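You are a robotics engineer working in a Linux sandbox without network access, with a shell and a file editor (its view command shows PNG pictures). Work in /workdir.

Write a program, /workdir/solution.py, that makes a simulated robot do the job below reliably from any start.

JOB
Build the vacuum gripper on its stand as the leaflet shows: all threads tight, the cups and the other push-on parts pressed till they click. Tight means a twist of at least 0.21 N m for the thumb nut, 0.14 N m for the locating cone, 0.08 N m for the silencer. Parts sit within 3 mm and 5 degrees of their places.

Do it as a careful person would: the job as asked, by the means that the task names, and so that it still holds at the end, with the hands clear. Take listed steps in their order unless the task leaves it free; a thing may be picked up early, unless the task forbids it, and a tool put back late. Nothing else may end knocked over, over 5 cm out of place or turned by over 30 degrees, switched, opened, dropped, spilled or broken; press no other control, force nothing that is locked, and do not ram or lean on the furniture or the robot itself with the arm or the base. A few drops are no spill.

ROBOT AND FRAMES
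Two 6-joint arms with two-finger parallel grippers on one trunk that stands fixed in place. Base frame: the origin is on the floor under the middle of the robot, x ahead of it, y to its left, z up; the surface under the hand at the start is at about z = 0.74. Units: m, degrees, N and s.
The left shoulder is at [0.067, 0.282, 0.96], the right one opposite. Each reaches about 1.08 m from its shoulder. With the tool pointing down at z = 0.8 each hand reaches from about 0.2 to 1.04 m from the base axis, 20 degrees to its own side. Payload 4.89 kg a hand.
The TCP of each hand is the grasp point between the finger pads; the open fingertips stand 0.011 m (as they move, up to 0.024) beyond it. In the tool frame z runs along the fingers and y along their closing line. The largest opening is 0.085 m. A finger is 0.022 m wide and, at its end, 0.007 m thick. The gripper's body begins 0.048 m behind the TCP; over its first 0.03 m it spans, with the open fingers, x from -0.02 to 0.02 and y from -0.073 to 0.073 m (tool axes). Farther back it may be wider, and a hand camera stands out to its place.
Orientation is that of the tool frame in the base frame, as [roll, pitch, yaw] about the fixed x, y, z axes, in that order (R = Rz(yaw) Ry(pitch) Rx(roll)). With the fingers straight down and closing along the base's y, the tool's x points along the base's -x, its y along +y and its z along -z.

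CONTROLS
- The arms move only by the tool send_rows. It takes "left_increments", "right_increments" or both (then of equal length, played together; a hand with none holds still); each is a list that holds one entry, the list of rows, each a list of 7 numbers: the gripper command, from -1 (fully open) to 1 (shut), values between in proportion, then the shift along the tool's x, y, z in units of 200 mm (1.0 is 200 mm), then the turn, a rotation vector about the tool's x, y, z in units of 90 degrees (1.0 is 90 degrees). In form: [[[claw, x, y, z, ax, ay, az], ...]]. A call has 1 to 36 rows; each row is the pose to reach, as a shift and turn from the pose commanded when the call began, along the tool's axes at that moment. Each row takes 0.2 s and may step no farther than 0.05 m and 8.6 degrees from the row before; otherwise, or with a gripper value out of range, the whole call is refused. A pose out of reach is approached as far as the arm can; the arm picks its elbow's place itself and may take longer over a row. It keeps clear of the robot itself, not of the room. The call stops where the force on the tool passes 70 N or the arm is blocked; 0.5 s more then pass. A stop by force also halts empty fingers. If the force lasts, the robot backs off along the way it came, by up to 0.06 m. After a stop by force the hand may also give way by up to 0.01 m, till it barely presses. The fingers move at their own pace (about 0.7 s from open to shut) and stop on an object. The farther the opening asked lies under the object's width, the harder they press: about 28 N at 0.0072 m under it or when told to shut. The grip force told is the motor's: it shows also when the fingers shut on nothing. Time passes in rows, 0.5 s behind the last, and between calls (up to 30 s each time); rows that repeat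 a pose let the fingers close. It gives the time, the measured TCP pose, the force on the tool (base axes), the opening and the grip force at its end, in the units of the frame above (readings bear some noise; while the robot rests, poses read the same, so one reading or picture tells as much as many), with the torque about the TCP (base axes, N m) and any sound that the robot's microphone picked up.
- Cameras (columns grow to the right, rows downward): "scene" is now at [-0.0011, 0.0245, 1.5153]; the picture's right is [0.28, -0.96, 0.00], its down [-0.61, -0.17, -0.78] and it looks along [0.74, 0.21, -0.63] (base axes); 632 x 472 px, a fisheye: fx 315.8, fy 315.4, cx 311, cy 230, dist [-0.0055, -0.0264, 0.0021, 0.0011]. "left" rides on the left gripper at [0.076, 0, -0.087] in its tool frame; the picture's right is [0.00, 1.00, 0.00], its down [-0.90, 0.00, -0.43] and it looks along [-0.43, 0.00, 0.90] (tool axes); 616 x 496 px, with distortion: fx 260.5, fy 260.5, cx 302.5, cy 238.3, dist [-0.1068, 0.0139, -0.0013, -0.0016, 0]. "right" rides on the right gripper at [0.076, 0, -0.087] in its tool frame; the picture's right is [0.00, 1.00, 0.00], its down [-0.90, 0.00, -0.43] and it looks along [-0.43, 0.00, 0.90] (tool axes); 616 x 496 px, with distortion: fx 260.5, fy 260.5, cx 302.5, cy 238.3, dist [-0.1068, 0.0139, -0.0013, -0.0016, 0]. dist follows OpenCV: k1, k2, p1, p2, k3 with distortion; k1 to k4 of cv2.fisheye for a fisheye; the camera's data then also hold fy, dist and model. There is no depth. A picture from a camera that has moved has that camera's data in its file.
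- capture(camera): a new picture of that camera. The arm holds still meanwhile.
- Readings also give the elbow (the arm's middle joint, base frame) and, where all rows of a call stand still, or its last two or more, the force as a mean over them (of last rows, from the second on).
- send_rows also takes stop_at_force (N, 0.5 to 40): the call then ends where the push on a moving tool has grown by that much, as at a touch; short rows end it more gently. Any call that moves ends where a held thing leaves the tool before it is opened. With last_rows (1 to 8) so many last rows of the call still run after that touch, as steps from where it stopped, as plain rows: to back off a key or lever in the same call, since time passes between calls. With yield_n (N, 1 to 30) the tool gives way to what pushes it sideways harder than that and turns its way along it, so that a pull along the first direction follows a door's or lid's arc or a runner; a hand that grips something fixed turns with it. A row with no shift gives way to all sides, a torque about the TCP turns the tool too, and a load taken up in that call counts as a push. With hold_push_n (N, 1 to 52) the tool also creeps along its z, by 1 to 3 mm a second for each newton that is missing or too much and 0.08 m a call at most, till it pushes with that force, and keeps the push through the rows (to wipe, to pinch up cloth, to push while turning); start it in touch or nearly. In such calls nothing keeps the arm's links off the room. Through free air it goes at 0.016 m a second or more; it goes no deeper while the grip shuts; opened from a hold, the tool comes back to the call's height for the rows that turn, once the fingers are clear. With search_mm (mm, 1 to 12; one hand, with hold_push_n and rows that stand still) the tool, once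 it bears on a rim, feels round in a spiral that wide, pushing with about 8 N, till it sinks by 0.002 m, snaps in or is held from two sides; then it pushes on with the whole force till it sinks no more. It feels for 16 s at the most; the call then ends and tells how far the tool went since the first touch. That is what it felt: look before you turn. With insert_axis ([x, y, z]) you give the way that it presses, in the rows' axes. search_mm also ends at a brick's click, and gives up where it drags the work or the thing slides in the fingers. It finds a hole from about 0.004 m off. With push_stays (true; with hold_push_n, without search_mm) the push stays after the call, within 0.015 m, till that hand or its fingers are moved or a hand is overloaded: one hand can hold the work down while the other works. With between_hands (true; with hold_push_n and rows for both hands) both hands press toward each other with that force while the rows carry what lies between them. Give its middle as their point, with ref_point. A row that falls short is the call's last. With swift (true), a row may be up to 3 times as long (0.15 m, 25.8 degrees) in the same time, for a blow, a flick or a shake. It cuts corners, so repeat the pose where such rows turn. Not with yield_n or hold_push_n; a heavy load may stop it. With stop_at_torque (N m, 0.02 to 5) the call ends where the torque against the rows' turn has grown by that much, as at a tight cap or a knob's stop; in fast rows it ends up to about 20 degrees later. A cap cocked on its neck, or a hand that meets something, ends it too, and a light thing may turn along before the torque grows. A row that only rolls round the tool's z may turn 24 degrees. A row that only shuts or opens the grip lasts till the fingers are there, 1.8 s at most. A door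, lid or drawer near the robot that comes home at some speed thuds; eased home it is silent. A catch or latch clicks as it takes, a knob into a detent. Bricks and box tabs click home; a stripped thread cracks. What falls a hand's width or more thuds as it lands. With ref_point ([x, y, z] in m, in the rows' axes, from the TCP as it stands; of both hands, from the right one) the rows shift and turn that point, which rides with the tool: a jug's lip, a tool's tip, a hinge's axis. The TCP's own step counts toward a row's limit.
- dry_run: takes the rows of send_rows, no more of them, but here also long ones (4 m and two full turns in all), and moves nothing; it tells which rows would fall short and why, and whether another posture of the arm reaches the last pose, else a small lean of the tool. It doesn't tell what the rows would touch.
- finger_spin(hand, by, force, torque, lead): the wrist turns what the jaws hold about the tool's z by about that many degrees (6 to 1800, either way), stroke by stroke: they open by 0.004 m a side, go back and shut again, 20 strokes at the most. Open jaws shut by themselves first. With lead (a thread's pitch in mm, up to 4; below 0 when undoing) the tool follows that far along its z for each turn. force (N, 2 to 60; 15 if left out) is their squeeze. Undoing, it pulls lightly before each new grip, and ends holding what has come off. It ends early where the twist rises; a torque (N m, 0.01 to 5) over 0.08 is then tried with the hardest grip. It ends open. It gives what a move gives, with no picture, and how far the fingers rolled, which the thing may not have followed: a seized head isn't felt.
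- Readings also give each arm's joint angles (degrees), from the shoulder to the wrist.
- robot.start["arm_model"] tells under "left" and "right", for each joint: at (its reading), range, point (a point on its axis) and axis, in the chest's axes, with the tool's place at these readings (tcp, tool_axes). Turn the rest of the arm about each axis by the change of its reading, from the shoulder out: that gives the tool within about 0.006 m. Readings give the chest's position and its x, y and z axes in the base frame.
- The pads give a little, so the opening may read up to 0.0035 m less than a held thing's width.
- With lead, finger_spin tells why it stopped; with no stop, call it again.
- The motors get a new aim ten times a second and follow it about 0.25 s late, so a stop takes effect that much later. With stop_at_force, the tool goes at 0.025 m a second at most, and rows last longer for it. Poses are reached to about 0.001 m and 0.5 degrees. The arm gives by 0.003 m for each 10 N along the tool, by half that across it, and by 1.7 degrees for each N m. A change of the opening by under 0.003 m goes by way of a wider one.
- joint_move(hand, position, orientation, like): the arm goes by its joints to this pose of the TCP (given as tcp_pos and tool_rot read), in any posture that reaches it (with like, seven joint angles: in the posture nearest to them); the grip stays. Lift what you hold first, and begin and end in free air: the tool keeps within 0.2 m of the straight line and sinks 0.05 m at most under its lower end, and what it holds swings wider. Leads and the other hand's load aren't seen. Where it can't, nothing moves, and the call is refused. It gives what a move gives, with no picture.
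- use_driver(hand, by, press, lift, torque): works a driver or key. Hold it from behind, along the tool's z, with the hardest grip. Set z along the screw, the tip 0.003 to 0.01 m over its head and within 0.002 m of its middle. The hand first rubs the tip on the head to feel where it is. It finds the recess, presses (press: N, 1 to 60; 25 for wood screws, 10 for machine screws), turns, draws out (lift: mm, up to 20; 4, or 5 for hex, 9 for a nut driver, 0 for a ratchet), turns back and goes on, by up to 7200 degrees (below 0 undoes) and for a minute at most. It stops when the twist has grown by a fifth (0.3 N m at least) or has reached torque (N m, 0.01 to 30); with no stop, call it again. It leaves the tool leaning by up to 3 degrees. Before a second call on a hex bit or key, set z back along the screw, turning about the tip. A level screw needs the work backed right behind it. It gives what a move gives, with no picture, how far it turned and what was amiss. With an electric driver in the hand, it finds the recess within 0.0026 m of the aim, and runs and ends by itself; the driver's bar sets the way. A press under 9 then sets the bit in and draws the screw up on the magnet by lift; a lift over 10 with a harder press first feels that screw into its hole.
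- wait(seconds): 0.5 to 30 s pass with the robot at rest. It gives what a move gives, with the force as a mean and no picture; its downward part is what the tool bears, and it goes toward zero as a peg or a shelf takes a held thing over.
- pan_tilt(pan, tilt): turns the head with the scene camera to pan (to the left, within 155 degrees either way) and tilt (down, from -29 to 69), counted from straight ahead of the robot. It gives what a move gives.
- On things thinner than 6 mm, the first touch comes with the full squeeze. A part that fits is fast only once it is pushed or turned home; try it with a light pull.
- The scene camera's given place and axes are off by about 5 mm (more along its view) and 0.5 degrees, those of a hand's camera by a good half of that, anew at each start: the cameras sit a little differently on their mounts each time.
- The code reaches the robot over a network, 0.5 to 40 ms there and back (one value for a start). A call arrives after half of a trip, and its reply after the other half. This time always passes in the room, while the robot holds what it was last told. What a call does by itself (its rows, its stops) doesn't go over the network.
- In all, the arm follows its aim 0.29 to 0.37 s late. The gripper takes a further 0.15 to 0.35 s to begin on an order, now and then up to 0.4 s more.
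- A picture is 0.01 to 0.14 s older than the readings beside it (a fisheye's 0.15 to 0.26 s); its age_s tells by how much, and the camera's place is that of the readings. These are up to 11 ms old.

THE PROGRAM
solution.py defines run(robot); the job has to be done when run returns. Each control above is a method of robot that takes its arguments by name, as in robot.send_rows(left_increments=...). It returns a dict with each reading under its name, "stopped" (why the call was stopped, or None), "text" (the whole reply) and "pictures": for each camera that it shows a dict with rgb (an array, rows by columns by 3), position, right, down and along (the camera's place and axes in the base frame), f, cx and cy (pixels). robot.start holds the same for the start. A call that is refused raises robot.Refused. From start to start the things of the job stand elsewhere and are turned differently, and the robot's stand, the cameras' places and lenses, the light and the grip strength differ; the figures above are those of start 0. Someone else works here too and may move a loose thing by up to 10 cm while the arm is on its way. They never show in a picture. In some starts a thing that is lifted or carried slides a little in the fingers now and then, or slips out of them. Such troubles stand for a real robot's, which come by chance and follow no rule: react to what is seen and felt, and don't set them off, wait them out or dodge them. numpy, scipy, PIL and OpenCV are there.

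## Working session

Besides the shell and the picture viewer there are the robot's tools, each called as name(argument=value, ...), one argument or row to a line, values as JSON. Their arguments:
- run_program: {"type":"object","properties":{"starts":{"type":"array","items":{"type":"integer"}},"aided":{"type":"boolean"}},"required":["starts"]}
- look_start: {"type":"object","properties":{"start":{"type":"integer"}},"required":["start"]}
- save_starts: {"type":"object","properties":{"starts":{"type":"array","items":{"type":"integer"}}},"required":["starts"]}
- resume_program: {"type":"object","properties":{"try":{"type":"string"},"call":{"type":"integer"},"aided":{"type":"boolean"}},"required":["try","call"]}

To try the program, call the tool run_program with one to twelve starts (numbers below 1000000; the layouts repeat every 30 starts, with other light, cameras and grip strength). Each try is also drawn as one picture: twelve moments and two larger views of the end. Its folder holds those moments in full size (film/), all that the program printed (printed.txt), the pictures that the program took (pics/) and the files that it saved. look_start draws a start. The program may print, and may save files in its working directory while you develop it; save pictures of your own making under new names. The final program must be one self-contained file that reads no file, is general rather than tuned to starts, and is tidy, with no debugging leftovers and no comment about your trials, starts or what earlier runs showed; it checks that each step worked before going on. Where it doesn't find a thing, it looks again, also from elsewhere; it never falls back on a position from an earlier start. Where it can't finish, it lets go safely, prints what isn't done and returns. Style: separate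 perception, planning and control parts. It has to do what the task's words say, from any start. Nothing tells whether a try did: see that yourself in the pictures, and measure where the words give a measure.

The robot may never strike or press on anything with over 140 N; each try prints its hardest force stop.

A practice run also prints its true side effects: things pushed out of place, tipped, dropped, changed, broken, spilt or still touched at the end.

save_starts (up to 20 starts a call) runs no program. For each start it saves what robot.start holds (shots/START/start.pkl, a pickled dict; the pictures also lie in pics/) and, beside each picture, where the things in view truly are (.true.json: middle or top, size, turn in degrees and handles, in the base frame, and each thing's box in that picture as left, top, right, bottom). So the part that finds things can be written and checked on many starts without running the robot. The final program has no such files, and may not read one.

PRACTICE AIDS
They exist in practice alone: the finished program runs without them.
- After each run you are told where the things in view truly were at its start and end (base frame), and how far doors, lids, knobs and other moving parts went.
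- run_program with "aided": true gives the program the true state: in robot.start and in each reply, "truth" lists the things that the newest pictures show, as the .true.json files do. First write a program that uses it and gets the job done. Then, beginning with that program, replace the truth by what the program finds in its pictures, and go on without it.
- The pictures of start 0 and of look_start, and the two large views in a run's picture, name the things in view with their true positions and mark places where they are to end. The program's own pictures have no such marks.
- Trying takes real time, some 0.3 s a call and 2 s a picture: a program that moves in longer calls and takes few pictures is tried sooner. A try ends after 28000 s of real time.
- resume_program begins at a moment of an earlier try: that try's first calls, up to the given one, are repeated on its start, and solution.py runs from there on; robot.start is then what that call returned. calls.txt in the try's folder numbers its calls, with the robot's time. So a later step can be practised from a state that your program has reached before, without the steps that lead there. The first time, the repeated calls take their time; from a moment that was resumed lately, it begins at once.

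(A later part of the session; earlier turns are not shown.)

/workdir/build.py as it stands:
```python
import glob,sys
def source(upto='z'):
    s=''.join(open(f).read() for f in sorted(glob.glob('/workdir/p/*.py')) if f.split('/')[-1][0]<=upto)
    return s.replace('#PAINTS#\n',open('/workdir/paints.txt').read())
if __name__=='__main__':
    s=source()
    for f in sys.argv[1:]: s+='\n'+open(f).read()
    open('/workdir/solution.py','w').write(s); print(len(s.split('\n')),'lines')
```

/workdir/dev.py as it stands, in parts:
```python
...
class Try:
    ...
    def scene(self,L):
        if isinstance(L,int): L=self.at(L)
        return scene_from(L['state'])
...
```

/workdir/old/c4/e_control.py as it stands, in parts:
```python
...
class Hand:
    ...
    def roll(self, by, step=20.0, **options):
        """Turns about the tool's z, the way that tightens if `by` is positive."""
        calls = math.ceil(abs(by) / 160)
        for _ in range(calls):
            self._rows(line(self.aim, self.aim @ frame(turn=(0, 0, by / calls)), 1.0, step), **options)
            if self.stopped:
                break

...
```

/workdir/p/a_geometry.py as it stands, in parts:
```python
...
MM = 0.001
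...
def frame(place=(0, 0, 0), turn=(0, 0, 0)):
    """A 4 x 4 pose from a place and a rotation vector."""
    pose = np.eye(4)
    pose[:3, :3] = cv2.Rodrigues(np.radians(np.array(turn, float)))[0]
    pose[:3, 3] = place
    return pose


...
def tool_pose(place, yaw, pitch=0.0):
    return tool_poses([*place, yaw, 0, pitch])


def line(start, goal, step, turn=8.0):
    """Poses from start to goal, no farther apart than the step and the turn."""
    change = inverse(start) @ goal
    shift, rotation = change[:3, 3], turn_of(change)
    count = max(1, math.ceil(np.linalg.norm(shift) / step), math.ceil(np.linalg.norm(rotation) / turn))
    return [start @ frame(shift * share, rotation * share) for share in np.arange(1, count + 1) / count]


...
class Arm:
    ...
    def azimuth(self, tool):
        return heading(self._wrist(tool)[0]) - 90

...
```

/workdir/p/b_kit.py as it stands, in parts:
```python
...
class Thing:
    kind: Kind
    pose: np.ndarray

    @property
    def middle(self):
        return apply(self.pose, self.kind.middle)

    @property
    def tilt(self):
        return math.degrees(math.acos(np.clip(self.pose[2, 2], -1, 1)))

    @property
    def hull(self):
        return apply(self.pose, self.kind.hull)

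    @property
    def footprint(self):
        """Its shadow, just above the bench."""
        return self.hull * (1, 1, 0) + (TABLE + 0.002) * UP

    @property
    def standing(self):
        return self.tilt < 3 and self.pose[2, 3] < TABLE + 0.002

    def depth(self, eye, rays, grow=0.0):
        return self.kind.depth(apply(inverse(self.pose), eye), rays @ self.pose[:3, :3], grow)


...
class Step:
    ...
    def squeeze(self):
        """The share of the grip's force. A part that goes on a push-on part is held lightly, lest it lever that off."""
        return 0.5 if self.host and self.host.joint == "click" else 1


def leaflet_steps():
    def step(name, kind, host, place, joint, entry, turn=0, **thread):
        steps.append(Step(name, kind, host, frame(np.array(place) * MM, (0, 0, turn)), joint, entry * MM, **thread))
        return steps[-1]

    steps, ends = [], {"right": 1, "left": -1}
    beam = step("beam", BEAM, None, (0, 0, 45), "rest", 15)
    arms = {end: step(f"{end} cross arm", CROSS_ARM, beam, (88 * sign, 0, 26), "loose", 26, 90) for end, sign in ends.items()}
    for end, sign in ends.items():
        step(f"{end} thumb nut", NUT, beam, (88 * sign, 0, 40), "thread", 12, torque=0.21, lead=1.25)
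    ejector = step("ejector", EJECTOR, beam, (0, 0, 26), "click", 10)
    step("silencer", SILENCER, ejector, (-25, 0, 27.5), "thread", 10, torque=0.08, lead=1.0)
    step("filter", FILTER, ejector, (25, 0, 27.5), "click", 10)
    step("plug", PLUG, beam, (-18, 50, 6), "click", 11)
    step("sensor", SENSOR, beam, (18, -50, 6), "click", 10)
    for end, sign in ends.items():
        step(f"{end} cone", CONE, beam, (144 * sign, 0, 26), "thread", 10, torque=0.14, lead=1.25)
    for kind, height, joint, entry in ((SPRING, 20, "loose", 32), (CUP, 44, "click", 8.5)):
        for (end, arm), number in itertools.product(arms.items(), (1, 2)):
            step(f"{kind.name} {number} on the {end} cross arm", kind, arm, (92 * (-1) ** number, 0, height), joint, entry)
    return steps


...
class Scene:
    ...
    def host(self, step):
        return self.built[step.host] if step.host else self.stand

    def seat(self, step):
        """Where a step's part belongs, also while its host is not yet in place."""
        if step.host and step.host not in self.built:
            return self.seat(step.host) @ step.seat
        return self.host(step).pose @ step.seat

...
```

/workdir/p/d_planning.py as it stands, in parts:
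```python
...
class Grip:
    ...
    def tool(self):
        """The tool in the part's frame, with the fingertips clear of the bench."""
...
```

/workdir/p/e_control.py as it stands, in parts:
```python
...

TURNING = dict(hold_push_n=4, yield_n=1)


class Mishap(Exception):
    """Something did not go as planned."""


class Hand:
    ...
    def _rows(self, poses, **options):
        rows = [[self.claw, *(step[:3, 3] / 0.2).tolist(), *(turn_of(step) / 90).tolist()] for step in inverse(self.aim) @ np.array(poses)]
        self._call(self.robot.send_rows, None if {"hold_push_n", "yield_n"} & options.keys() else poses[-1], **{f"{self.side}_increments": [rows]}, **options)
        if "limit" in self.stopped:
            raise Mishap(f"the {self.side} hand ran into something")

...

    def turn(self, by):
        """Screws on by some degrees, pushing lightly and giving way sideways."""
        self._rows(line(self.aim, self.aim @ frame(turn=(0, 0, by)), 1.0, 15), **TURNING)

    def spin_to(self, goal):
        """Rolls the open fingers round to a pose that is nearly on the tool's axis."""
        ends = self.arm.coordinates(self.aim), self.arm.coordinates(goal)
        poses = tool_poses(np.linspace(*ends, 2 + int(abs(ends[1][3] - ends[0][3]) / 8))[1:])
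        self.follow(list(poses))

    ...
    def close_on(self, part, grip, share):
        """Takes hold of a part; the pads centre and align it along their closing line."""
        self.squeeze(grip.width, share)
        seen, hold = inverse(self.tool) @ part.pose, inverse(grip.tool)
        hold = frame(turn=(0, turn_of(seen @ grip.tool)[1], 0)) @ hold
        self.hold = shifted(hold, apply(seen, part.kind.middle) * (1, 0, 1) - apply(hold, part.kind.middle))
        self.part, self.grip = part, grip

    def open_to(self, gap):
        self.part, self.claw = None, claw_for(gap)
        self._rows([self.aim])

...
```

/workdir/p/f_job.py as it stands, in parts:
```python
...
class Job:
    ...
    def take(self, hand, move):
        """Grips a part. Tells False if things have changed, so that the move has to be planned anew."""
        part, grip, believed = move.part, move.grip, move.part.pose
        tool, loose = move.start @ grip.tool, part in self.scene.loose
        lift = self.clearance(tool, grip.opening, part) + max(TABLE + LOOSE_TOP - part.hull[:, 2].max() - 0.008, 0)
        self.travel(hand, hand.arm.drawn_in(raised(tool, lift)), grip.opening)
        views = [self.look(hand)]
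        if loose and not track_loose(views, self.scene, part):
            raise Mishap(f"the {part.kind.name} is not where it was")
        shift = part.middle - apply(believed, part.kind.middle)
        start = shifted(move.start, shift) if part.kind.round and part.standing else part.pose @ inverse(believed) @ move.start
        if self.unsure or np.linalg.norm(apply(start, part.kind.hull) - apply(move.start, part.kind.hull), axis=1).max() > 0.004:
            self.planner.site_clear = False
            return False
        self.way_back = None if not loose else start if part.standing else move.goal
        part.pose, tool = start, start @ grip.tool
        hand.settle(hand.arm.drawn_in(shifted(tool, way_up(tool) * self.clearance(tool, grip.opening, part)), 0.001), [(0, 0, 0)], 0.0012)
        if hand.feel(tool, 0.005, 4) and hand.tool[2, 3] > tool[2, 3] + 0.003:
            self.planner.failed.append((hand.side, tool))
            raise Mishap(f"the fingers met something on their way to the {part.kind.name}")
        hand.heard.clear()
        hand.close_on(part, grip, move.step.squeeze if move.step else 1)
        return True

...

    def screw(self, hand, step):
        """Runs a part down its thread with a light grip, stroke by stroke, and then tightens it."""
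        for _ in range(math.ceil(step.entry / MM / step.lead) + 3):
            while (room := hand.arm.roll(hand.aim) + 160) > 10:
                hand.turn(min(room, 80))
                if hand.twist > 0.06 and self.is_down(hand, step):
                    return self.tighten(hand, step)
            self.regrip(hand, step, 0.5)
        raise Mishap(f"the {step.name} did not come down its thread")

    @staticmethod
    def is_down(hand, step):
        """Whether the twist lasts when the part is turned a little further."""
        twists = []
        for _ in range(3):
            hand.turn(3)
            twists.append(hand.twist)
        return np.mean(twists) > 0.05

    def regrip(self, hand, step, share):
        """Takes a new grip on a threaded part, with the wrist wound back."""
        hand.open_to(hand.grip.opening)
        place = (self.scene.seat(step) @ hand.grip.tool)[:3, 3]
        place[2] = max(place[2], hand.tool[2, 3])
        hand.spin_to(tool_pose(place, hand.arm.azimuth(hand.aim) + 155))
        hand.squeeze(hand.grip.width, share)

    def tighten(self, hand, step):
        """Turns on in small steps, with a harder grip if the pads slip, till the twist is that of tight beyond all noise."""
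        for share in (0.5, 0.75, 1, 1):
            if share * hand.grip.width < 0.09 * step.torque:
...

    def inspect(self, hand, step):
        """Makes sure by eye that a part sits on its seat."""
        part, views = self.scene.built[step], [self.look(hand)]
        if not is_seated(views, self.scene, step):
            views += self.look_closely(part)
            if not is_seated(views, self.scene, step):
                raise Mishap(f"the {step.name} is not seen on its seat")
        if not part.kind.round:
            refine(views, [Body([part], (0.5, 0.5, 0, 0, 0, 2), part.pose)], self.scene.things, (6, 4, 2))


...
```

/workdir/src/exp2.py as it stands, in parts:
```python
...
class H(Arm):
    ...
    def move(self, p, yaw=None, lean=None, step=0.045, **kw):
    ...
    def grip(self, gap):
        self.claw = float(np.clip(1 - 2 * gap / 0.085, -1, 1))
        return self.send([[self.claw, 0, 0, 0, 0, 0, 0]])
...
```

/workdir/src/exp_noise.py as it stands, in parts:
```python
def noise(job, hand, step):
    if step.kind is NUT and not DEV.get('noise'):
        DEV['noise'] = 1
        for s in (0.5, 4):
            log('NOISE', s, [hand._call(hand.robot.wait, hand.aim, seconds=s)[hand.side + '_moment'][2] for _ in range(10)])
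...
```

```bash
cd /workdir; python - <<'EOF'
import re
s=open('p/e_control.py').read()
s=s.replace('''TURNING = dict(hold_push_n=4, yield_n=1)


''','')
s=s.replace('''    def turn(self, by):
        """Screws on by some degrees, pushing lightly and giving way sideways."""
        self._rows(line(self.aim, self.aim @ frame(turn=(0, 0, by)), 1.0, 15), **TURNING)
''','''    def turn(self, by, pushing=False):
        """Screws on by some degrees, giving way to where the thread leads. Gives the twist at the end."""
        self._rows(line(self.aim, self.aim @ frame(turn=(0, 0, by)), 1.0, 15), yield_n=1, **({"hold_push_n": 3} if pushing else {}))
        return self.twist
''')
open('p/e_control.py','w').write(s)
s=open('p/f_job.py').read()
a=s.index('    def screw(self, hand, step):'); b=s.index('    def inspect(')
s=s[:a]+'''    def screw(self, hand, step):
        """Starts a thread with a push, runs the part down stroke by stroke till it meets a lasting twist, and tightens it."""
        for stroke in range(math.ceil(step.entry / MM / step.lead) + 4):
            while (room := hand.arm.roll(hand.aim) + 135) > 10:
                if hand.turn(min(room, 80), stroke == 0) > 0.06 and np.mean([hand.turn(2) for _ in range(3)]) > 0.05:
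                    return self.tighten(hand, step)
            self.regrip(hand, step, LIGHT_GRIP)
        raise Mishap(f"the {step.name} did not come down its thread")

    def tighten(self, hand, step):
        """Turns on in small steps, with a harder grip if the pads slip, till the twist is that of tight beyond all noise."""
        for share in (None, 0.75, 1, 1):
            if share:
                self.regrip(hand, step, share)
            twists = []
            for _ in range(14 if share else 8):
                twists.append(hand.turn(3))
                if any(np.mean(twists[-count:]) > 1.1 * step.torque + 0.07 / math.sqrt(count) for count in range(1, len(twists) + 1)):
                    return
        raise Mishap(f"the {step.name} did not get tight")

    def regrip(self, hand, step, share):
        """Takes a new grip on a threaded part, with the wrist wound back."""
        hand.open_to(hand.grip.opening)
        place = (self.scene.seat(step) @ hand.grip.tool)[:3, 3]
        place[2] = max(place[2], hand.tool[2, 3])
        hand.spin_to(tool_pose(place, hand.arm.azimuth(hand.aim) + 160))
        hand.squeeze(hand.grip.width, share)

'''+s[b:]
s=s.replace("hand.close_on(part, grip, move.step.squeeze if move.step else 1)","hand.close_on(part, grip, LIGHT_GRIP if not loose or move.step and move.step.delicate else 1)")
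open('p/f_job.py','w').write(s)
s=open('p/b_kit.py').read()
a=s.index('    @property\n    def squeeze(self):'); b=s.index('def leaflet_steps')
s=s[:a]+'''    @property
    def delicate(self):
        """Whether the part goes on a push-on part, which a hard grip could lever off."""
        return self.host is not None and self.host.joint == "click"


'''+s[b:]
open('p/b_kit.py','w').write(s)
s=open('p/e_control.py').read()
s=s.replace('''class Mishap(Exception):''','''LIGHT_GRIP = 0.5    # a share of the fingers' force at which the pads still give


class Mishap(Exception):''')
open('p/e_control.py','w').write(s)
EOF
cat t5.py; cat t4.py; cat dev.py; python build.py; time python t5.py 32
```

```text
from dev import *
name=sys.argv[1]
S,st=pickle.load(open(f'v/scene{name}.pkl','rb')); sc=scene_from(S); arms={s:Arm(st,s) for s in SIDES}; pl=Planner(arms,sc); sc.loose=[]
for step in STEPS[:14]: sc.built[step]=Thing(step.kind,sc.seat(step))
R=Relief(sc.things); rng=np.random.default_rng(0)
im=cv2.cvtColor(np.clip((R.heights-TABLE)*1500,0,255).astype(np.uint8),cv2.COLOR_GRAY2BGR); im=cv2.resize(im,None,fx=2,fy=2); n=[0,0,0]
for k in range(260):
    kind=[SPRING,CUP,CONE,NUT,SILENCER][k%5]; place=np.array([rng.uniform(.7,1.1),sc.stand.pose[1,3]+rng.uniform(-.3,.3),TABLE])
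    t=Thing(kind,frame(place,(0,0,rng.uniform(0,360)))@kind.resting(kind.tilts[1]))
    if Relief(sc.fixtures+[sc.stand]).overlap(t.footprint,0.002)>0: continue
    w=pl.ways(t.pose,R,grips_on(t)); c=0 if any(not g.shallow for g in w) else 1 if w else 2; n[c]+=1
    P=[tuple(((p[:2]-Relief.CORNER)/Relief.CELL*2).astype(int)[::-1].tolist()) for p in apply(t.pose,[(0,0,0),(0,0,kind.high[2])])]
    cv2.line(im,*P,[(0,200,0),(0,220,255),(0,0,255)][c],3)
y=int((sc.stand.pose[1,3]+.95)*1000); cv2.imwrite(f'v/route{name}.png',im[370:850,y-340:y+340][::-1,::-1]); print(n)
from dev import *
fall=len(sys.argv)>2
for name in sys.argv[1].split(','):
    S,st=pickle.load(open(f'v/scene{name}.pkl','rb')); sc=scene_from(S); arms={s:Arm(st,s) for s in SIDES}; pl=Planner(arms,sc); nav={s:Navigator(arms[s],sc) for s in SIDES}
    t0=time.process_time(); tr=0; out=[]; rng=np.random.default_rng(int(name)); risk=0; rows=0; fell=set(); ways=[]
    for step in STEPS:
        for k in range(14):
            if fall and step not in fell and step.kind not in (BEAM,CROSS_ARM):
                fell.add(step); part=next(p for p in sc.loose if p.kind is step.kind)
                for _ in range(200):
                    tilt=rng.choice(step.kind.tilts[1:]); place=np.array([rng.uniform(.66,1.0),sc.stand.pose[1,3]+rng.uniform(-.4,.3),TABLE])
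                    t=Thing(part.kind,frame(place,(0,0,rng.uniform(0,360)))@part.kind.resting(tilt))
                    if Relief(sc.without(part)).overlap(t.footprint,0.004)<0: break
                part.pose=t.pose; out.append(f'\n  [{part.kind.name} {tilt} at {place[0]:.2f},{place[1]-sc.stand.pose[1,3]:.2f}]')
            t1=time.process_time(); m=pl.move_for(step); dt=time.process_time()-t1
            if m is None:
                out.append('STUCK:'+step.name)
                bad=[p for p in sc.loose if p.kind is step.kind]; p=min(bad,key=lambda p:p.standing); sc.loose.remove(p); p.pose=sc.seat(step); sc.built[step]=p; break
            g=m.grip; out.append(f'{m.part.kind.name[:4]}:{g.side[0]}{g.pitch}'+('' if m.step else f'>{Thing(g.kind,m.goal).tilt:.0f}')+(f'({dt:.0f}s)' if dt>3 else ''))
            t1=time.process_time(); hold=inverse(g.tool); goal=arms[g.side].drawn_in(raised(m.goal,(m.step.entry+.02) if m.step else .025)@g.tool,.001)
            r=np.array(nav[g.side].route(m.start@g.tool,goal,g.width,m.part,hold)); tr+=time.process_time()-t1
            risk+=nav[g.side].risk(r,apply(hold,g.kind.hull),Relief(sc.without(m.part))); rows+=len(r); ways.append(r@hold)
            assert abs(arms[g.side].roll(r)).max()<175 and arms[g.side].slack(r).min()>-0.001,(abs(arms[g.side].roll(r)).max(),arms[g.side].slack(r).min())
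            m.part.pose=m.goal
            if len(ways)==1: first=Relief(sc.things).heights
            if m.step: m.part.pose=raised(m.goal,(sc.seat(step)-m.goal)[2,3]); sc.loose.remove(m.part); sc.built[step]=m.part; break
        else: out.append('LOOP'); break
    print(name,len(ways),'moves, cpu %.0f routes %.0f risk %.1f rows %d'%(time.process_time()-t0,tr,risk,rows),' '.join(out))
    im=cv2.cvtColor(np.clip((np.maximum(first,Relief(sc.things).heights)-TABLE)*1500+40*(first>TABLE+.001),0,255).astype(np.uint8),cv2.COLOR_GRAY2BGR)
    for w in ways:
        for a,b in zip(w,w[1:]):
            h=(a[2,3]-TABLE)/.15; P=[tuple(((p[:2,3]-Relief.CORNER)/Relief.CELL).astype(int)[::-1].tolist()) for p in (a,b)]; cv2.line(im,*P,(0,int(255*(1-h)),int(min(255,400*h))),1)
    cv2.imwrite(f'v/route{name}.png',cv2.resize(im[130:480,100:850][::-1,::-1],None,fx=1.3,fy=1.3))
import sys,os,glob,pickle,time,types
os.environ.setdefault('OPENBLAS_NUM_THREADS','1')
sys.path.insert(0,'/workdir'); import build
_n='lib_%d'%os.getpid(); open(f'/tmp/{_n}.py','w').write(build.source(os.environ.get('UPTO','z'))); sys.path.insert(0,'/tmp')
lib_=__import__(_n); globals().update({k:v for k,v in vars(lib_).items() if not k.startswith('__')})
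np.set_printoptions(suppress=True,precision=2,linewidth=220)
NAMES={'gripper beam':BEAM,'cross arm':CROSS_ARM,'vacuum ejector':EJECTOR,'thumb nut':NUT,'silencer':SILENCER,'vacuum filter':FILTER,'air coupling':PLUG,'part sensor':SENSOR,'locating cone':CONE,'coil spring':SPRING,'bellows cup':CUP}
KN={v:k for k,v in vars(lib_).items() if isinstance(v,Kind)}
def load(run):
    D=pickle.load(open(run+'/survey.pkl','rb')); cams={}; views=[]; truth={}
    for s in D['shots']:
        pic=dict(s['pic']); pic['rgb']=cv2.imdecode(pic['rgb'],1)
        if s['side'] not in cams: cams[s['side']]=Camera(pic,s['tool'])
        v=View(cams[s['side']],pic['rgb'],s['tool'],s['gap']); v.name=s['name']; v.side=s['side']; v.rgb=pic['rgb']; views.append(v)
        for t in s['truth']:
            if t['name'] in NAMES: truth[t['name'],round(t['centre'][0],2),round(t['centre'][1],2)]=t
    T=[]
    for t in truth.values():
        k=NAMES[t['name']]; th=Thing(k,frame((*t['centre'][:2],TABLE),(0,0,t['yaw']+(90 if k is CROSS_ARM else 0))))
        if not any(distance(th.pose,o.pose)<.005 for o in T): T.append(th)
    return views,list(cams.values()),T,D['start']
def stream(path):
    out=[]
    with open(path,'rb') as f:
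        while True:
            try: out.append(pickle.load(f))
            except (EOFError,pickle.UnpicklingError): return out
def scene_from(S):
    sc=Scene(); T=lambda t:t and Thing(getattr(lib_,t[0]),t[1].copy())
    if S['bench']:
        h=S['bench'][0]/MM; sc.bench=Thing(Kind('bench',[Box('bench',(-h[0],h[0]),(-h[1],h[1]),(-1,0))]),S['bench'][1])
    sc.stand=T(S['stand']); sc.fixtures=[T(t) for t in S['fixtures']]; sc.loose=[T(t) for t in S['loose']]; sc.built={STEPS[i]:T(t) for i,t in S['built'].items()}
    return sc
class Try:
    def __init__(self,run):
        self.run=glob.glob('/workdir/runs/'+run)[0]; self.start=pickle.load(open(self.run+'/start.pkl','rb')); self.looks=stream(self.run+'/looks.pkl')
        tool=lambda s:frame(self.start[s+'_tcp_pos'])@frame(turn=Rotation.from_euler('xyz',self.start[s+'_tool_rot'],degrees=True).as_rotvec(degrees=True))
        self.cams={s:Camera(self.start['pictures'][s],tool(s)) for s in ('left','right')}
        for s,c in self.cams.items(): c.first=c.mount; c.mount=self.looks[-1]['state']['mounts'][s]
        self.arms={s:Arm(self.start,s) for s in self.cams}
    def view(self,L):
        if isinstance(L,int): L=self.at(L)
        rgb=cv2.imdecode(L['png'],1); v=View(self.cams[L['side']],rgb,L['tool'],L['gap']); v.rgb=rgb; v.L=L; return v
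    def at(self,call): return min(self.looks,key=lambda L:abs(L['call']-call))
    def scene(self,L):
        if isinstance(L,int): L=self.at(L)
        return scene_from(L['state'])
def drawn(v,things,scene=None,scale=1,crop=(0,0,616,400)):
    im=cv2.resize(v.image,None,fx=scale,fy=scale,interpolation=cv2.INTER_CUBIC)
    for t in things:
        P=sightings(v,t,scene or things,2)[0]
        if len(P):
            for u in v.project(P): cv2.circle(im,tuple(np.round(((u+.5)*scale-.5)*16).astype(int)),10,(255,0,255),-1,cv2.LINE_AA,4)
    return im[crop[1]*scale:crop[3]*scale,crop[0]*scale:crop[2]*scale]
def sheet(ims,name='a',cols=3):
    ims=list(ims)
    while len(ims)%cols: ims.append(ims[0]*0)
    cv2.imwrite(f'/workdir/v/{name}.png',np.vstack([np.hstack(ims[k:k+cols]) for k in range(0,len(ims),cols)])[...,::-1])
def overlay(views,things,name='a',scale=1,cols=3,crop=(0,0,616,400),scene=None):
    sheet([drawn(v,things,scene,scale,crop) for v in views],name,cols)
RUNS=sorted(glob.glob('/workdir/runs/019_*'))
def around(v,point,half=60,scale=3,things=(),scene=None):
    u=v.project(np.array(point)); x,y=int(np.clip(u[0],half,616-half)),int(np.clip(u[1],half,496-half))
    return drawn(v,things,scene,scale,(x-half,y-half,x+half,y+half))
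1909 lines
[106, 12, 93]
real	0m43.157s
user	0m41.440s
sys	0m0.941s
```

View /workdir/v/route32.png

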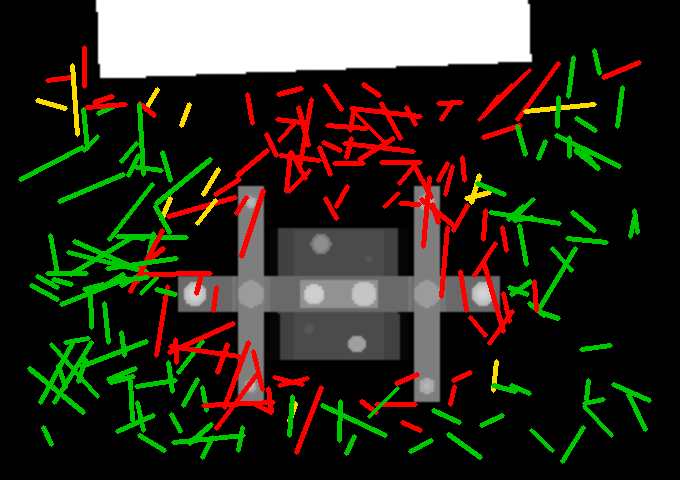

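```bash
cd /workdir; for f in runs/02[0-6]*/log.txt; do grep -B3 -A400 'left the fingers' $f | grep -E 'left the tool|left the fingers|identified.*array|surveyed' | sed -E 's/ +/ /g; s/truth-belief.*//; s/stopped in row.*//; s/ f \[.*//' | cut -c1-130 | awk -v f=$f '/left the fingers/{n=2; print f, prev; print "    ",$0; next} n>0{print "    ",$0; n--} {prev=$0}'; done 2>/dev/null | head -70
```

```text
runs/020_start65/log.txt  126 245.8 . l 20 [870.3 187.7 907.9] d[ 16.1 175.9 66.6]
      126 245.8 >> Taking stock again, because the cross arm has left the fingers.
      240 412.1 surveyed; lacking ['cross arm'] stand [854.4 100.2] -90.0 []
runs/020_start67/log.txt  105 240.1 . l 20 [896.9 352.7 851. ]
      105 240.1 >> Taking stock again, because the spring has left the fingers.
      143 285.5 surveyed; lacking [] stand [854.8 149.8] -89.8 []
      167 372.6 . l 20 [846.8 253. 852.5] d[ -8.5 103.6 33.8]
runs/020_start67/log.txt  167 372.6 . l 20 [846.8 253. 852.5] d[ -8.5 103.6 33.8]
      167 372.6 >> Taking stock again, because the beam has left the fingers.
      205 418.6 surveyed; lacking [] stand [854.9 149.7] -89.9 []
      213 454.9 . l 17 [856.2 150. 848.3] d[ 1.3 0.4 32.8]
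runs/020_start67/log.txt  213 454.9 . l 17 [856.2 150. 848.3] d[ 1.3 0.4 32.8]
      213 454.9 >> Taking stock again, because the beam has left the fingers.
      327 617.5 surveyed; lacking ['beam'] stand [854.4 150. ] -89.9 []
runs/021_start61/log.txt 
      272 484.6 >> Taking stock again, because the silencer has left the fingers.
      273 485.4 . r 5 [681.3 -80.5 851.9]
      273 485.4 >> Taking stock again, because the right hand was stopped: 
runs/023_start63/log.txt 
      115 232.1 >> Taking stock again, because the spring has left the fingers.
      154 282.9 surveyed; lacking [] stand [855.1 -50.2] -89.9 []
runs/025_start61/log.txt  152 275.4 . l 20 [845.3 275.1 830.2] d[ -9.7 137.5 -10.4]
      152 275.4 >> Taking stock again, because the cross arm has left the fingers.
      232 404.1 identified cross arm (array([839., 363., 766.]), 'tilt 0', np.True_, 'fit 1.26', '
      232 404.1 surveyed; lacking [] stand [854.9 50. ] -90.0 []
runs/025_start61/log.txt 6517 9135.5 . r 20 [ 996.2 -256.1 792.7] d[ 58.1 -393. -94.6]
     6517 9135.5 >> Taking stock again, because the cup has left the fingers.
     6600 9278.2 identified cup (array([ 942., -300., 757.]), 'tilt 80', False, 'fit 0.90', '
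     6600 9278.2 surveyed; lacking [] stand [854.9 50. ] -90.0 [('cup', 80)]
runs/025_start65/log.txt 7145 9858.7 . r 20 [ 799.2 -156. 792.4] d[ 42. -343.2 -94.5]
     7145 9858.7 >> Taking stock again, because the cup has left the fingers.
     7226 9999.4 identified cup (array([ 843., -166., 757.]), 'tilt 80', False, 'fit 0.93', '
     7226 9999.4 surveyed; lacking [] stand [854.9 99.9] -90.0 [('cup', 80)]
runs/025_start67/log.txt  125 234.2 . l 18 [860.9 337.6 803.2] d[ 5.8 187.8 -15.5]
      125 234.2 >> Taking stock again, because the beam has left the fingers.
      204 363.2 identified beam (array([851., 379., 766.]), 'tilt 0', np.True_, 'fit 1.11', '
      204 363.2 surveyed; lacking [] stand [854.8 150. ] -90.0 []
runs/026_start63/log.txt  127 253.2 . r 20 [1006.1 -355.5 793.9] d[ 157.1 -298.2 -48.9]
      127 253.2 >> Taking stock again, because the ejector has left the fingers.
      209 387.6 identified thumb nut (array([734., -94., 750.]), 'tilt 0', np.True_, 'fit 1.18', '
      222 413.9 identified ejector (array([1025., -360., 758.]), 'tilt 0', np.True_, 'fit 1.28', '
```

```bash
cd /workdir; python build.py src/devhook.py; python -c "import ast;ast.parse(open('solution.py').read())"; grep -n 'squeeze' solution.py
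```

```text
2021 lines
1526:    def squeeze(self, width, share):
1540:        self.squeeze(grip.width, share)
1888:        hand.squeeze(hand.grip.width, share)
```

run_program(
  starts=[68,69,70,71,72,73,74,75],
)

```text
start 68: the program ran to its end; ended at 2041 s after 1226 calls; force stops 0; side effects: none; picture: runs/027_start68/film.png
truly, at the start (base frame, m): gripper beam middle [0.848, 0.352, 0.766], turned 2.0 degrees; cross arm middle [0.825, 0.457, 0.766], turned -90.0 degrees; coil spring middle [0.855, -0.137, 0.752], turned 25.0 degrees; coil spring middle [0.951, 0.203, 0.752], turned 73.0 degrees; cross arm middle [0.877, 0.595, 0.766], turned -138.0 degrees; coil spring middle [0.908, -0.127, 0.752], turned 73.0 degrees; thumb nut middle [0.794, -0.025, 0.75], turned 54.0 degrees; locating cone middle [0.979, -0.208, 0.775], turned 47.0 degrees; bellows cup middle [0.775, -0.167, 0.755], turned -80.0 degrees; bellows cup middle [0.929, -0.282, 0.755], turned 102.0 degrees; thumb nut middle [0.918, -0.418, 0.75], turned 57.0 degrees; locating cone middle [0.804, -0.448, 0.775], turned -72.0 degrees; bellows cup middle [1.064, -0.186, 0.755], turned -161.0 degrees; bellows cup middle [0.712, -0.086, 0.755], turned -170.0 degrees; vacuum ejector middle [0.896, -0.056, 0.759], turned 124.0 degrees; silencer middle [0.793, -0.074, 0.76], turned 110.0 degrees
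truly, at the end (base frame, m): gripper beam middle [0.855, 0.1, 0.811], turned -90.0 degrees; cross arm middle [0.855, 0.013, 0.837], turned -90.0 degrees; coil spring middle [0.762, 0.012, 0.843], turned 6.0 degrees; coil spring middle [0.946, 0.189, 0.843], turned 61.0 degrees; cross arm middle [0.854, 0.189, 0.837], turned -90.0 degrees; coil spring middle [0.947, 0.014, 0.843], turned 46.0 degrees; coil spring middle [0.762, 0.188, 0.843], turned 108.0 degrees; thumb nut middle [0.855, 0.012, 0.835], turned -171.0 degrees; locating cone middle [0.855, -0.044, 0.846], turned -165.0 degrees; bellows cup middle [0.762, 0.188, 0.87], turned -56.0 degrees; bellows cup middle [0.946, 0.189, 0.87], turned 49.0 degrees; thumb nut middle [0.854, 0.188, 0.835], turned -161.0 degrees; locating cone middle [0.854, 0.244, 0.846], turned 80.0 degrees; bellows cup middle [0.947, 0.013, 0.87], turned -159.0 degrees; bellows cup middle [0.763, 0.012, 0.87], turned -161.0 degrees; vacuum ejector middle [0.855, 0.1, 0.83], turned -90.0 degrees
Taking stock again, because the spring has left the fingers.
The gripper is built.

start 69: the program ran to its end; ended at 2242 s after 1369 calls; force stops 0; side effects: none; picture: runs/027_start69/film.png
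truly, at the start (base frame, m): gripper beam middle [0.805, 0.21, 0.766], turned 0.0 degrees; cross arm middle [0.808, 0.325, 0.766], turned 85.0 degrees; coil spring middle [0.751, -0.285, 0.752], turned -39.0 degrees; coil spring middle [0.746, 0.009, 0.752], turned 17.0 degrees; cross arm middle [0.966, 0.419, 0.766], turned 76.0 degrees; coil spring middle [0.668, -0.094, 0.752], turned -131.0 degrees; coil spring middle [0.956, -0.281, 0.752], turned -56.0 degrees; thumb nut middle [0.861, -0.352, 0.75], turned 5.0 degrees; locating cone middle [0.895, -0.239, 0.775], turned 56.0 degrees; bellows cup middle [0.834, -0.198, 0.755], turned -45.0 degrees; bellows cup middle [0.719, -0.074, 0.755], turned 159.0 degrees; thumb nut middle [0.771, -0.159, 0.75], turned -51.0 degrees; locating cone middle [0.958, -0.163, 0.775], turned -11.0 degrees; bellows cup middle [0.721, -0.346, 0.755], turned 43.0 degrees; bellows cup middle [0.8, -0.623, 0.755], turned -7.0 degrees; vacuum ejector middle [0.992, -0.098, 0.759], turned -16.0 degrees
truly, at the end (base frame, m): gripper beam middle [0.855, -0.049, 0.811], turned -90.0 degrees; cross arm middle [0.854, -0.137, 0.837], turned 90.0 degrees; coil spring middle [0.764, 0.038, 0.843], turned -11.0 degrees; coil spring middle [0.948, 0.04, 0.843], turned 19.0 degrees; cross arm middle [0.856, 0.039, 0.837], turned 90.0 degrees; coil spring middle [0.763, -0.136, 0.843], turned -123.0 degrees; coil spring middle [0.946, -0.137, 0.843], turned -48.0 degrees; thumb nut middle [0.856, 0.038, 0.835], turned 176.0 degrees; locating cone middle [0.854, -0.193, 0.846], turned -135.0 degrees; bellows cup middle [0.948, 0.039, 0.87], turned -24.0 degrees; bellows cup middle [0.762, -0.136, 0.87], turned 179.0 degrees; locating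 cone middle [0.856, 0.094, 0.846], turned 156.0 degrees; bellows cup middle [0.946, -0.138, 0.87], turned 64.0 degrees; bellows cup middle [0.764, 0.038, 0.87], turned 40.0 degrees; vacuum ejector middle [0.855, -0.049, 0.83], turned -90.0 degrees; silencer middle [0.855, -0.024, 0.859], turned 75.0 degrees
Taking stock again, because a part was heard to pop off.
Taking stock again, because a part was heard to pop off.
Taking stock again, because a part was heard to pop off.
Taking stock again, because the left cone did not get tight.
The gripper is built.

start 70: the program ran to its end; ended at 1868 s after 1053 calls; force stops 0; side effects: none; picture: runs/027_start70/film.png
truly, at the start (base frame, m): gripper beam middle [0.862, 0.174, 0.766], turned 176.0 degrees; cross arm middle [0.913, 0.293, 0.766], turned -88.0 degrees; coil spring middle [0.647, -0.223, 0.752], turned 84.0 degrees; coil spring middle [0.681, -0.168, 0.752], turned 16.0 degrees; cross arm middle [0.842, 0.465, 0.766], turned -26.0 degrees; coil spring middle [0.743, -0.013, 0.752], turned -51.0 degrees; coil spring middle [0.777, -0.498, 0.752], turned 117.0 degrees; thumb nut middle [0.912, -0.412, 0.75], turned 128.0 degrees; locating cone middle [0.984, -0.057, 0.775], turned -20.0 degrees; bellows cup middle [0.819, -0.378, 0.755], turned -60.0 degrees; bellows cup middle [0.922, -0.233, 0.755], turned -25.0 degrees; thumb nut middle [1.036, -0.503, 0.75], turned 76.0 degrees; locating cone middle [0.694, -0.544, 0.775], turned -92.0 degrees; bellows cup middle [0.698, -0.381, 0.755], turned 44.0 degrees; bellows cup middle [0.931, -0.489, 0.755], turned 35.0 degrees; vacuum ejector middle [0.758, -0.201, 0.759], turned -100.0 degrees
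truly, at the end (base frame, m): gripper beam middle [0.855, -0.05, 0.811], turned -91.0 degrees; cross arm middle [0.854, -0.137, 0.837], turned -91.0 degrees; coil spring middle [0.764, 0.039, 0.843], turned 52.0 degrees; coil spring middle [0.762, -0.137, 0.843], turned 14.0 degrees; cross arm middle [0.856, 0.038, 0.837], turned -91.0 degrees; coil spring middle [0.946, -0.138, 0.843], turned -68.0 degrees; coil spring middle [0.947, 0.038, 0.843], turned 162.0 degrees; thumb nut middle [0.854, -0.138, 0.835], turned -83.0 degrees; locating cone middle [0.853, -0.194, 0.846], turned -136.0 degrees; bellows cup middle [0.946, -0.138, 0.87], turned -39.0 degrees; bellows cup middle [0.762, -0.136, 0.87], turned -116.0 degrees; thumb nut middle [0.856, 0.038, 0.835], turned -168.0 degrees; locating cone middle [0.857, 0.094, 0.846], turned 124.0 degrees; bellows cup middle [0.764, 0.039, 0.87], turned 78.0 degrees; bellows cup middle [0.948, 0.037, 0.87], turned 77.0 degrees; vacuum ejector middle [0.855, -0.05, 0.83], turned -91.0 degrees
Taking stock again, because the thumb nut has left the fingers.
Taking stock again, because the cone did not stay where it was put.
The gripper is built.

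start 71: the program ran to its end; ended at 2965 s after 1748 calls; force stops 0; side effects: none; picture: runs/027_start71/film.png
truly, at the start (base frame, m): gripper beam middle [0.869, 0.243, 0.766], turned 0.0 degrees; cross arm middle [0.885, 0.379, 0.766], turned 100.0 degrees; coil spring middle [0.986, 0.049, 0.752], turned 103.0 degrees; coil spring middle [0.676, 0.268, 0.752], turned 128.0 degrees; cross arm middle [0.823, 0.537, 0.766], turned -64.0 degrees; coil spring middle [0.744, 0.115, 0.752], turned -165.0 degrees; coil spring middle [0.833, -0.253, 0.752], turned 135.0 degrees; locating cone middle [0.833, -0.21, 0.775], turned -75.0 degrees; bellows cup middle [0.955, -0.277, 0.755], turned 21.0 degrees; bellows cup middle [0.681, -0.139, 0.755], turned 172.0 degrees; thumb nut middle [0.733, 0.067, 0.75], turned -169.0 degrees; locating cone middle [0.9, -0.408, 0.775], turned 2.0 degrees; bellows cup middle [0.701, -0.529, 0.755], turned 151.0 degrees; bellows cup middle [0.948, -0.514, 0.755], turned -127.0 degrees; vacuum ejector middle [0.979, -0.03, 0.759], turned 164.0 degrees; silencer middle [0.668, -0.439, 0.76], turned 65.0 degrees
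truly, at the end (base frame, m): gripper beam middle [0.855, 0.05, 0.811], turned -91.0 degrees; cross arm middle [0.854, -0.037, 0.837], turned 89.0 degrees; coil spring middle [0.763, -0.036, 0.843], turned -176.0 degrees; coil spring middle [0.763, 0.139, 0.843], turned 120.0 degrees; cross arm middle [0.855, 0.138, 0.837], turned -90.0 degrees; coil spring middle [0.948, 0.139, 0.843], turned -172.0 degrees; thumb nut middle [0.854, -0.038, 0.835], turned -139.0 degrees; locating cone middle [0.853, -0.094, 0.846], turned 66.0 degrees; bellows cup middle [0.946, -0.038, 0.87], turned 39.0 degrees; bellows cup middle [0.762, -0.036, 0.87], turned 158.0 degrees; thumb nut middle [0.856, 0.138, 0.835], turned 113.0 degrees; locating cone middle [0.856, 0.194, 0.846], turned 154.0 degrees; bellows cup middle [0.763, 0.138, 0.87], turned -158.0 degrees; bellows cup middle [0.947, 0.139, 0.87], turned -80.0 degrees; vacuum ejector middle [0.855, 0.05, 0.83], turned -90.0 degrees; silencer middle [0.855, 0.075, 0.859], turned -119.0 degrees
Taking stock again, because the ejector has left the fingers.
Taking stock again, because the cross arm has left the fingers.
Taking stock again, because the cross arm has left the fingers.
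Taking stock again, because the thumb nut has left the fingers.
Taking stock again, because the left thumb nut did not get tight.
Taking stock again, because a part was heard to pop off.
Taking stock again, because the spot for the plug is taken.
Taking stock again, because the spot for the plug is taken.
The gripper is built.

start 72: the program ran to its end; ended at 1570 s after 911 calls; force stops 0; side effects: none; picture: runs/027_start72/film.png
truly, at the start (base frame, m): gripper beam middle [0.862, 0.199, 0.766], turned 155.0 degrees; cross arm middle [0.86, 0.357, 0.766], turned -90.0 degrees; coil spring middle [0.658, -0.112, 0.752], turned -46.0 degrees; coil spring middle [0.723, 0.046, 0.752], turned -11.0 degrees; cross arm middle [0.824, 0.508, 0.766], turned -44.0 degrees; coil spring middle [0.653, 0.104, 0.752], turned 36.0 degrees; coil spring middle [0.717, -0.129, 0.752], turned 157.0 degrees; thumb nut middle [0.836, -0.463, 0.75], turned 110.0 degrees; locating cone middle [1.062, -0.456, 0.775], turned -125.0 degrees; bellows cup middle [0.967, -0.347, 0.755], turned 60.0 degrees; bellows cup middle [0.732, -0.058, 0.755], turned 125.0 degrees; thumb nut middle [0.765, -0.577, 0.75], turned -93.0 degrees; locating cone middle [0.871, -0.309, 0.775], turned -109.0 degrees; bellows cup middle [0.838, -0.38, 0.755], turned -137.0 degrees; bellows cup middle [0.76, -0.511, 0.755], turned -73.0 degrees; vacuum ejector middle [0.916, -0.154, 0.759], turned 4.0 degrees
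truly, at the end (base frame, m): gripper beam middle [0.855, 0.0, 0.811], turned -91.0 degrees; cross arm middle [0.854, -0.088, 0.837], turned -91.0 degrees; coil spring middle [0.762, -0.087, 0.843], turned -44.0 degrees; coil spring middle [0.948, 0.088, 0.843], turned -26.0 degrees; cross arm middle [0.856, 0.088, 0.837], turned -90.0 degrees; coil spring middle [0.764, 0.089, 0.843], turned -25.0 degrees; coil spring middle [0.946, -0.089, 0.843], turned 160.0 degrees; thumb nut middle [0.854, -0.088, 0.835], turned -110.0 degrees; locating cone middle [0.856, 0.144, 0.846], turned 42.0 degrees; bellows cup middle [0.946, -0.089, 0.87], turned 77.0 degrees; bellows cup middle [0.762, -0.087, 0.87], turned 122.0 degrees; thumb nut middle [0.856, 0.088, 0.835], turned 66.0 degrees; locating cone middle [0.853, -0.144, 0.846], turned 38.0 degrees; bellows cup middle [0.948, 0.087, 0.87], turned -97.0 degrees; bellows cup middle [0.764, 0.088, 0.87], turned -25.0 degrees; vacuum ejector middle [0.855, 0.0, 0.83], turned -90.0 degrees
The gripper is built.

start 73: the program ran to its end; ended at 2210 s after 1288 calls; force stops 0; side effects: none; picture: runs/027_start73/film.png
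truly, at the start (base frame, m): gripper beam middle [0.856, 0.328, 0.766], turned -4.0 degrees; cross arm middle [0.732, 0.476, 0.766], turned 79.0 degrees; coil spring middle [0.736, 0.018, 0.752], turned 79.0 degrees; coil spring middle [0.733, -0.161, 0.752], turned -81.0 degrees; cross arm middle [0.756, 0.585, 0.766], turned -75.0 degrees; coil spring middle [0.681, 0.049, 0.752], turned 167.0 degrees; coil spring middle [0.862, 0.193, 0.752], turned -94.0 degrees; thumb nut middle [0.95, 0.207, 0.75], turned -170.0 degrees; locating cone middle [0.882, -0.054, 0.775], turned 62.0 degrees; bellows cup middle [0.701, -0.077, 0.755], turned -179.0 degrees; bellows cup middle [0.865, -0.118, 0.755], turned -159.0 degrees; thumb nut middle [0.943, -0.042, 0.75], turned -18.0 degrees; locating cone middle [0.946, -0.218, 0.775], turned -18.0 degrees; bellows cup middle [0.705, -0.297, 0.755], turned 125.0 degrees; bellows cup middle [0.832, -0.228, 0.755], turned -99.0 degrees; vacuum ejector middle [0.981, 0.029, 0.759], turned -166.0 degrees
truly, at the end (base frame, m): gripper beam middle [0.855, 0.1, 0.811], turned -91.0 degrees; cross arm middle [0.853, 0.013, 0.837], turned 89.0 degrees; coil spring middle [0.733, -0.161, 0.752], turned -81.0 degrees; cross arm middle [0.856, 0.188, 0.837], turned -91.0 degrees; coil spring middle [0.681, 0.049, 0.752], turned 167.0 degrees; coil spring middle [0.72, 0.12, 0.752], turned -13.0 degrees; thumb nut middle [0.856, 0.188, 0.835], turned -46.0 degrees; locating cone middle [0.782, -0.101, 0.775], turned 55.0 degrees; bellows cup middle [0.701, -0.077, 0.755], turned -179.0 degrees; bellows cup middle [0.865, -0.118, 0.755], turned -159.0 degrees; thumb nut middle [0.854, 0.012, 0.835], turned 92.0 degrees; locating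 cone middle [0.946, -0.218, 0.775], turned -18.0 degrees; bellows cup middle [0.705, -0.297, 0.755], turned 125.0 degrees; bellows cup middle [0.832, -0.228, 0.755], turned -99.0 degrees; vacuum ejector middle [0.855, 0.1, 0.83], turned -91.0 degrees; silencer middle [0.855, 0.125, 0.859], turned 28.0 degrees
Taking stock again, because the beam has left the fingers.
Taking stock again, because the right thumb nut did not get tight.
Taking stock again, because the left thumb nut did not get tight.
Taking stock again, because the plug has left the fingers.
Taking stock again, because no way was found to fit the plug.
Taking stock again, because no way was found to fit the plug.
Stopping, because no way was found to fit the plug.
Not done: plug, sensor, right cone, left cone, spring 1 on the right cross arm, spring 2 on the right cross arm, spring 1 on the left cross arm, spring 2 on the left cross arm, cup 1 on the right cross arm, cup 2 on the right cross arm, cup 1 on the left cross arm, cup 2 on the left cross arm.

start 74: the program ran to its end; ended at 1191 s after 670 calls; force stops 0; side effects: none; picture: runs/027_start74/film.png
truly, at the start (base frame, m): gripper beam middle [0.825, 0.245, 0.766], turned 0.0 degrees; cross arm middle [0.914, 0.119, 0.766], turned -107.0 degrees; coil spring middle [0.72, 0.06, 0.752], turned 94.0 degrees; coil spring middle [0.809, -0.301, 0.752], turned 20.0 degrees; cross arm middle [0.835, 0.464, 0.766], turned 48.0 degrees; coil spring middle [0.678, 0.09, 0.752], turned -81.0 degrees; coil spring middle [0.73, -0.377, 0.752], turned 170.0 degrees; thumb nut middle [0.7, -0.511, 0.75], turned -117.0 degrees; locating cone middle [0.859, -0.125, 0.775], turned -52.0 degrees; bellows cup middle [0.837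, -0.584, 0.755], turned -169.0 degrees; bellows cup middle [0.946, -0.179, 0.755], turned -114.0 degrees; thumb nut middle [0.75, -0.104, 0.75], turned -133.0 degrees; locating cone middle [0.918, -0.325, 0.775], turned -26.0 degrees; bellows cup middle [0.658, -0.228, 0.755], turned -149.0 degrees; bellows cup middle [0.852, -0.473, 0.755], turned -124.0 degrees; vacuum ejector middle [1.051, -0.359, 0.759], turned 179.0 degrees
truly, at the end (base frame, m): gripper beam middle [0.855, 0.0, 0.811], turned -90.0 degrees; cross arm middle [0.856, -0.088, 0.837], turned -89.0 degrees; coil spring middle [0.72, 0.06, 0.752], turned 94.0 degrees; cross arm middle [0.854, 0.088, 0.837], turned 90.0 degrees; coil spring middle [0.678, 0.09, 0.752], turned -81.0 degrees; coil spring middle [0.73, -0.377, 0.752], turned 170.0 degrees; thumb nut middle [0.854, 0.088, 0.835], turned 85.0 degrees; locating cone middle [0.84, -0.38, 0.775], turned -67.0 degrees; bellows cup middle [0.837, -0.584, 0.755], turned -169.0 degrees; bellows cup middle [0.946, -0.179, 0.755], turned -114.0 degrees; thumb nut middle [0.855, -0.088, 0.835], turned -5.0 degrees; locating cone middle [0.918, -0.325, 0.775], turned -26.0 degrees; bellows cup middle [0.658, -0.228, 0.755], turned -149.0 degrees; bellows cup middle [0.852, -0.473, 0.755], turned -124.0 degrees; vacuum ejector middle [0.724, -0.148, 0.759], turned 96.0 degrees; silencer middle [0.739, -0.18, 0.788], turned -173.0 degrees
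Taking stock again, because a part was heard to pop off.
Taking stock again, because the spot for the silencer is taken.
Taking stock again, because the spot for the silencer is taken.
Taking stock again, because the spot for the silencer is taken.
the spot for the silencer is taken
Stopping, because DEV cap.
While clearing the hands, the spot for the silencer is taken.
Not done: ejector, silencer, filter, plug, sensor, right cone, left cone, spring 1 on the right cross arm, spring 2 on the right cross arm, spring 1 on the left cross arm, spring 2 on the left cross arm, cup 1 on the right cross arm, cup 2 on the right cross arm, cup 1 on the left cross arm, cup 2 on the left cross arm.

start 75: the program ran to its end; ended at 2474 s after 1459 calls; force stops 0; side effects: none; picture: runs/027_start75/film.png
truly, at the start (base frame, m): gripper beam middle [0.871, 0.224, 0.766], turned 143.0 degrees; cross arm middle [0.906, 0.428, 0.766], turned -91.0 degrees; coil spring middle [0.71, -0.084, 0.752], turned -168.0 degrees; coil spring middle [0.788, -0.102, 0.752], turned 158.0 degrees; cross arm middle [0.92, 0.567, 0.766], turned -134.0 degrees; coil spring middle [0.716, -0.148, 0.752], turned 172.0 degrees; coil spring middle [0.924, -0.109, 0.752], turned 172.0 degrees; thumb nut middle [1.077, -0.401, 0.75], turned -38.0 degrees; locating cone middle [0.855, -0.343, 0.775], turned -89.0 degrees; bellows cup middle [0.745, -0.011, 0.755], turned -172.0 degrees; bellows cup middle [0.694, -0.544, 0.755], turned 26.0 degrees; thumb nut middle [0.818, -0.193, 0.75], turned -41.0 degrees; locating cone middle [0.956, -0.252, 0.775], turned 126.0 degrees; bellows cup middle [0.913, -0.446, 0.755], turned 63.0 degrees; bellows cup middle [0.767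, -0.397, 0.755], turned 154.0 degrees; vacuum ejector middle [0.771, -0.249, 0.759], turned -171.0 degrees
truly, at the end (base frame, m): gripper beam middle [0.855, 0.05, 0.811], turned -90.0 degrees; cross arm middle [0.854, -0.037, 0.837], turned -90.0 degrees; coil spring middle [0.762, -0.037, 0.843], turned -96.0 degrees; coil spring middle [0.763, 0.138, 0.843], turned 134.0 degrees; cross arm middle [0.854, 0.138, 0.837], turned -90.0 degrees; coil spring middle [0.946, 0.138, 0.843], turned -166.0 degrees; coil spring middle [0.946, -0.037, 0.843], turned 87.0 degrees; thumb nut middle [0.854, 0.138, 0.835], turned 126.0 degrees; locating cone middle [0.854, 0.194, 0.846], turned 73.0 degrees; bellows cup middle [0.762, -0.037, 0.87], turned -173.0 degrees; bellows cup middle [0.946, 0.138, 0.87], turned 78.0 degrees; thumb nut middle [0.855, -0.038, 0.835], turned 81.0 degrees; locating cone middle [0.855, -0.094, 0.846], turned -86.0 degrees; bellows cup middle [0.762, 0.138, 0.87], turned -110.0 degrees; bellows cup middle [0.946, -0.037, 0.87], turned 179.0 degrees; vacuum ejector middle [0.855, 0.05, 0.83], turned -90.0 degrees
Taking stock again, because the cup has left the fingers.
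Taking stock again, because the cup has left the fingers.
The gripper is built.
```

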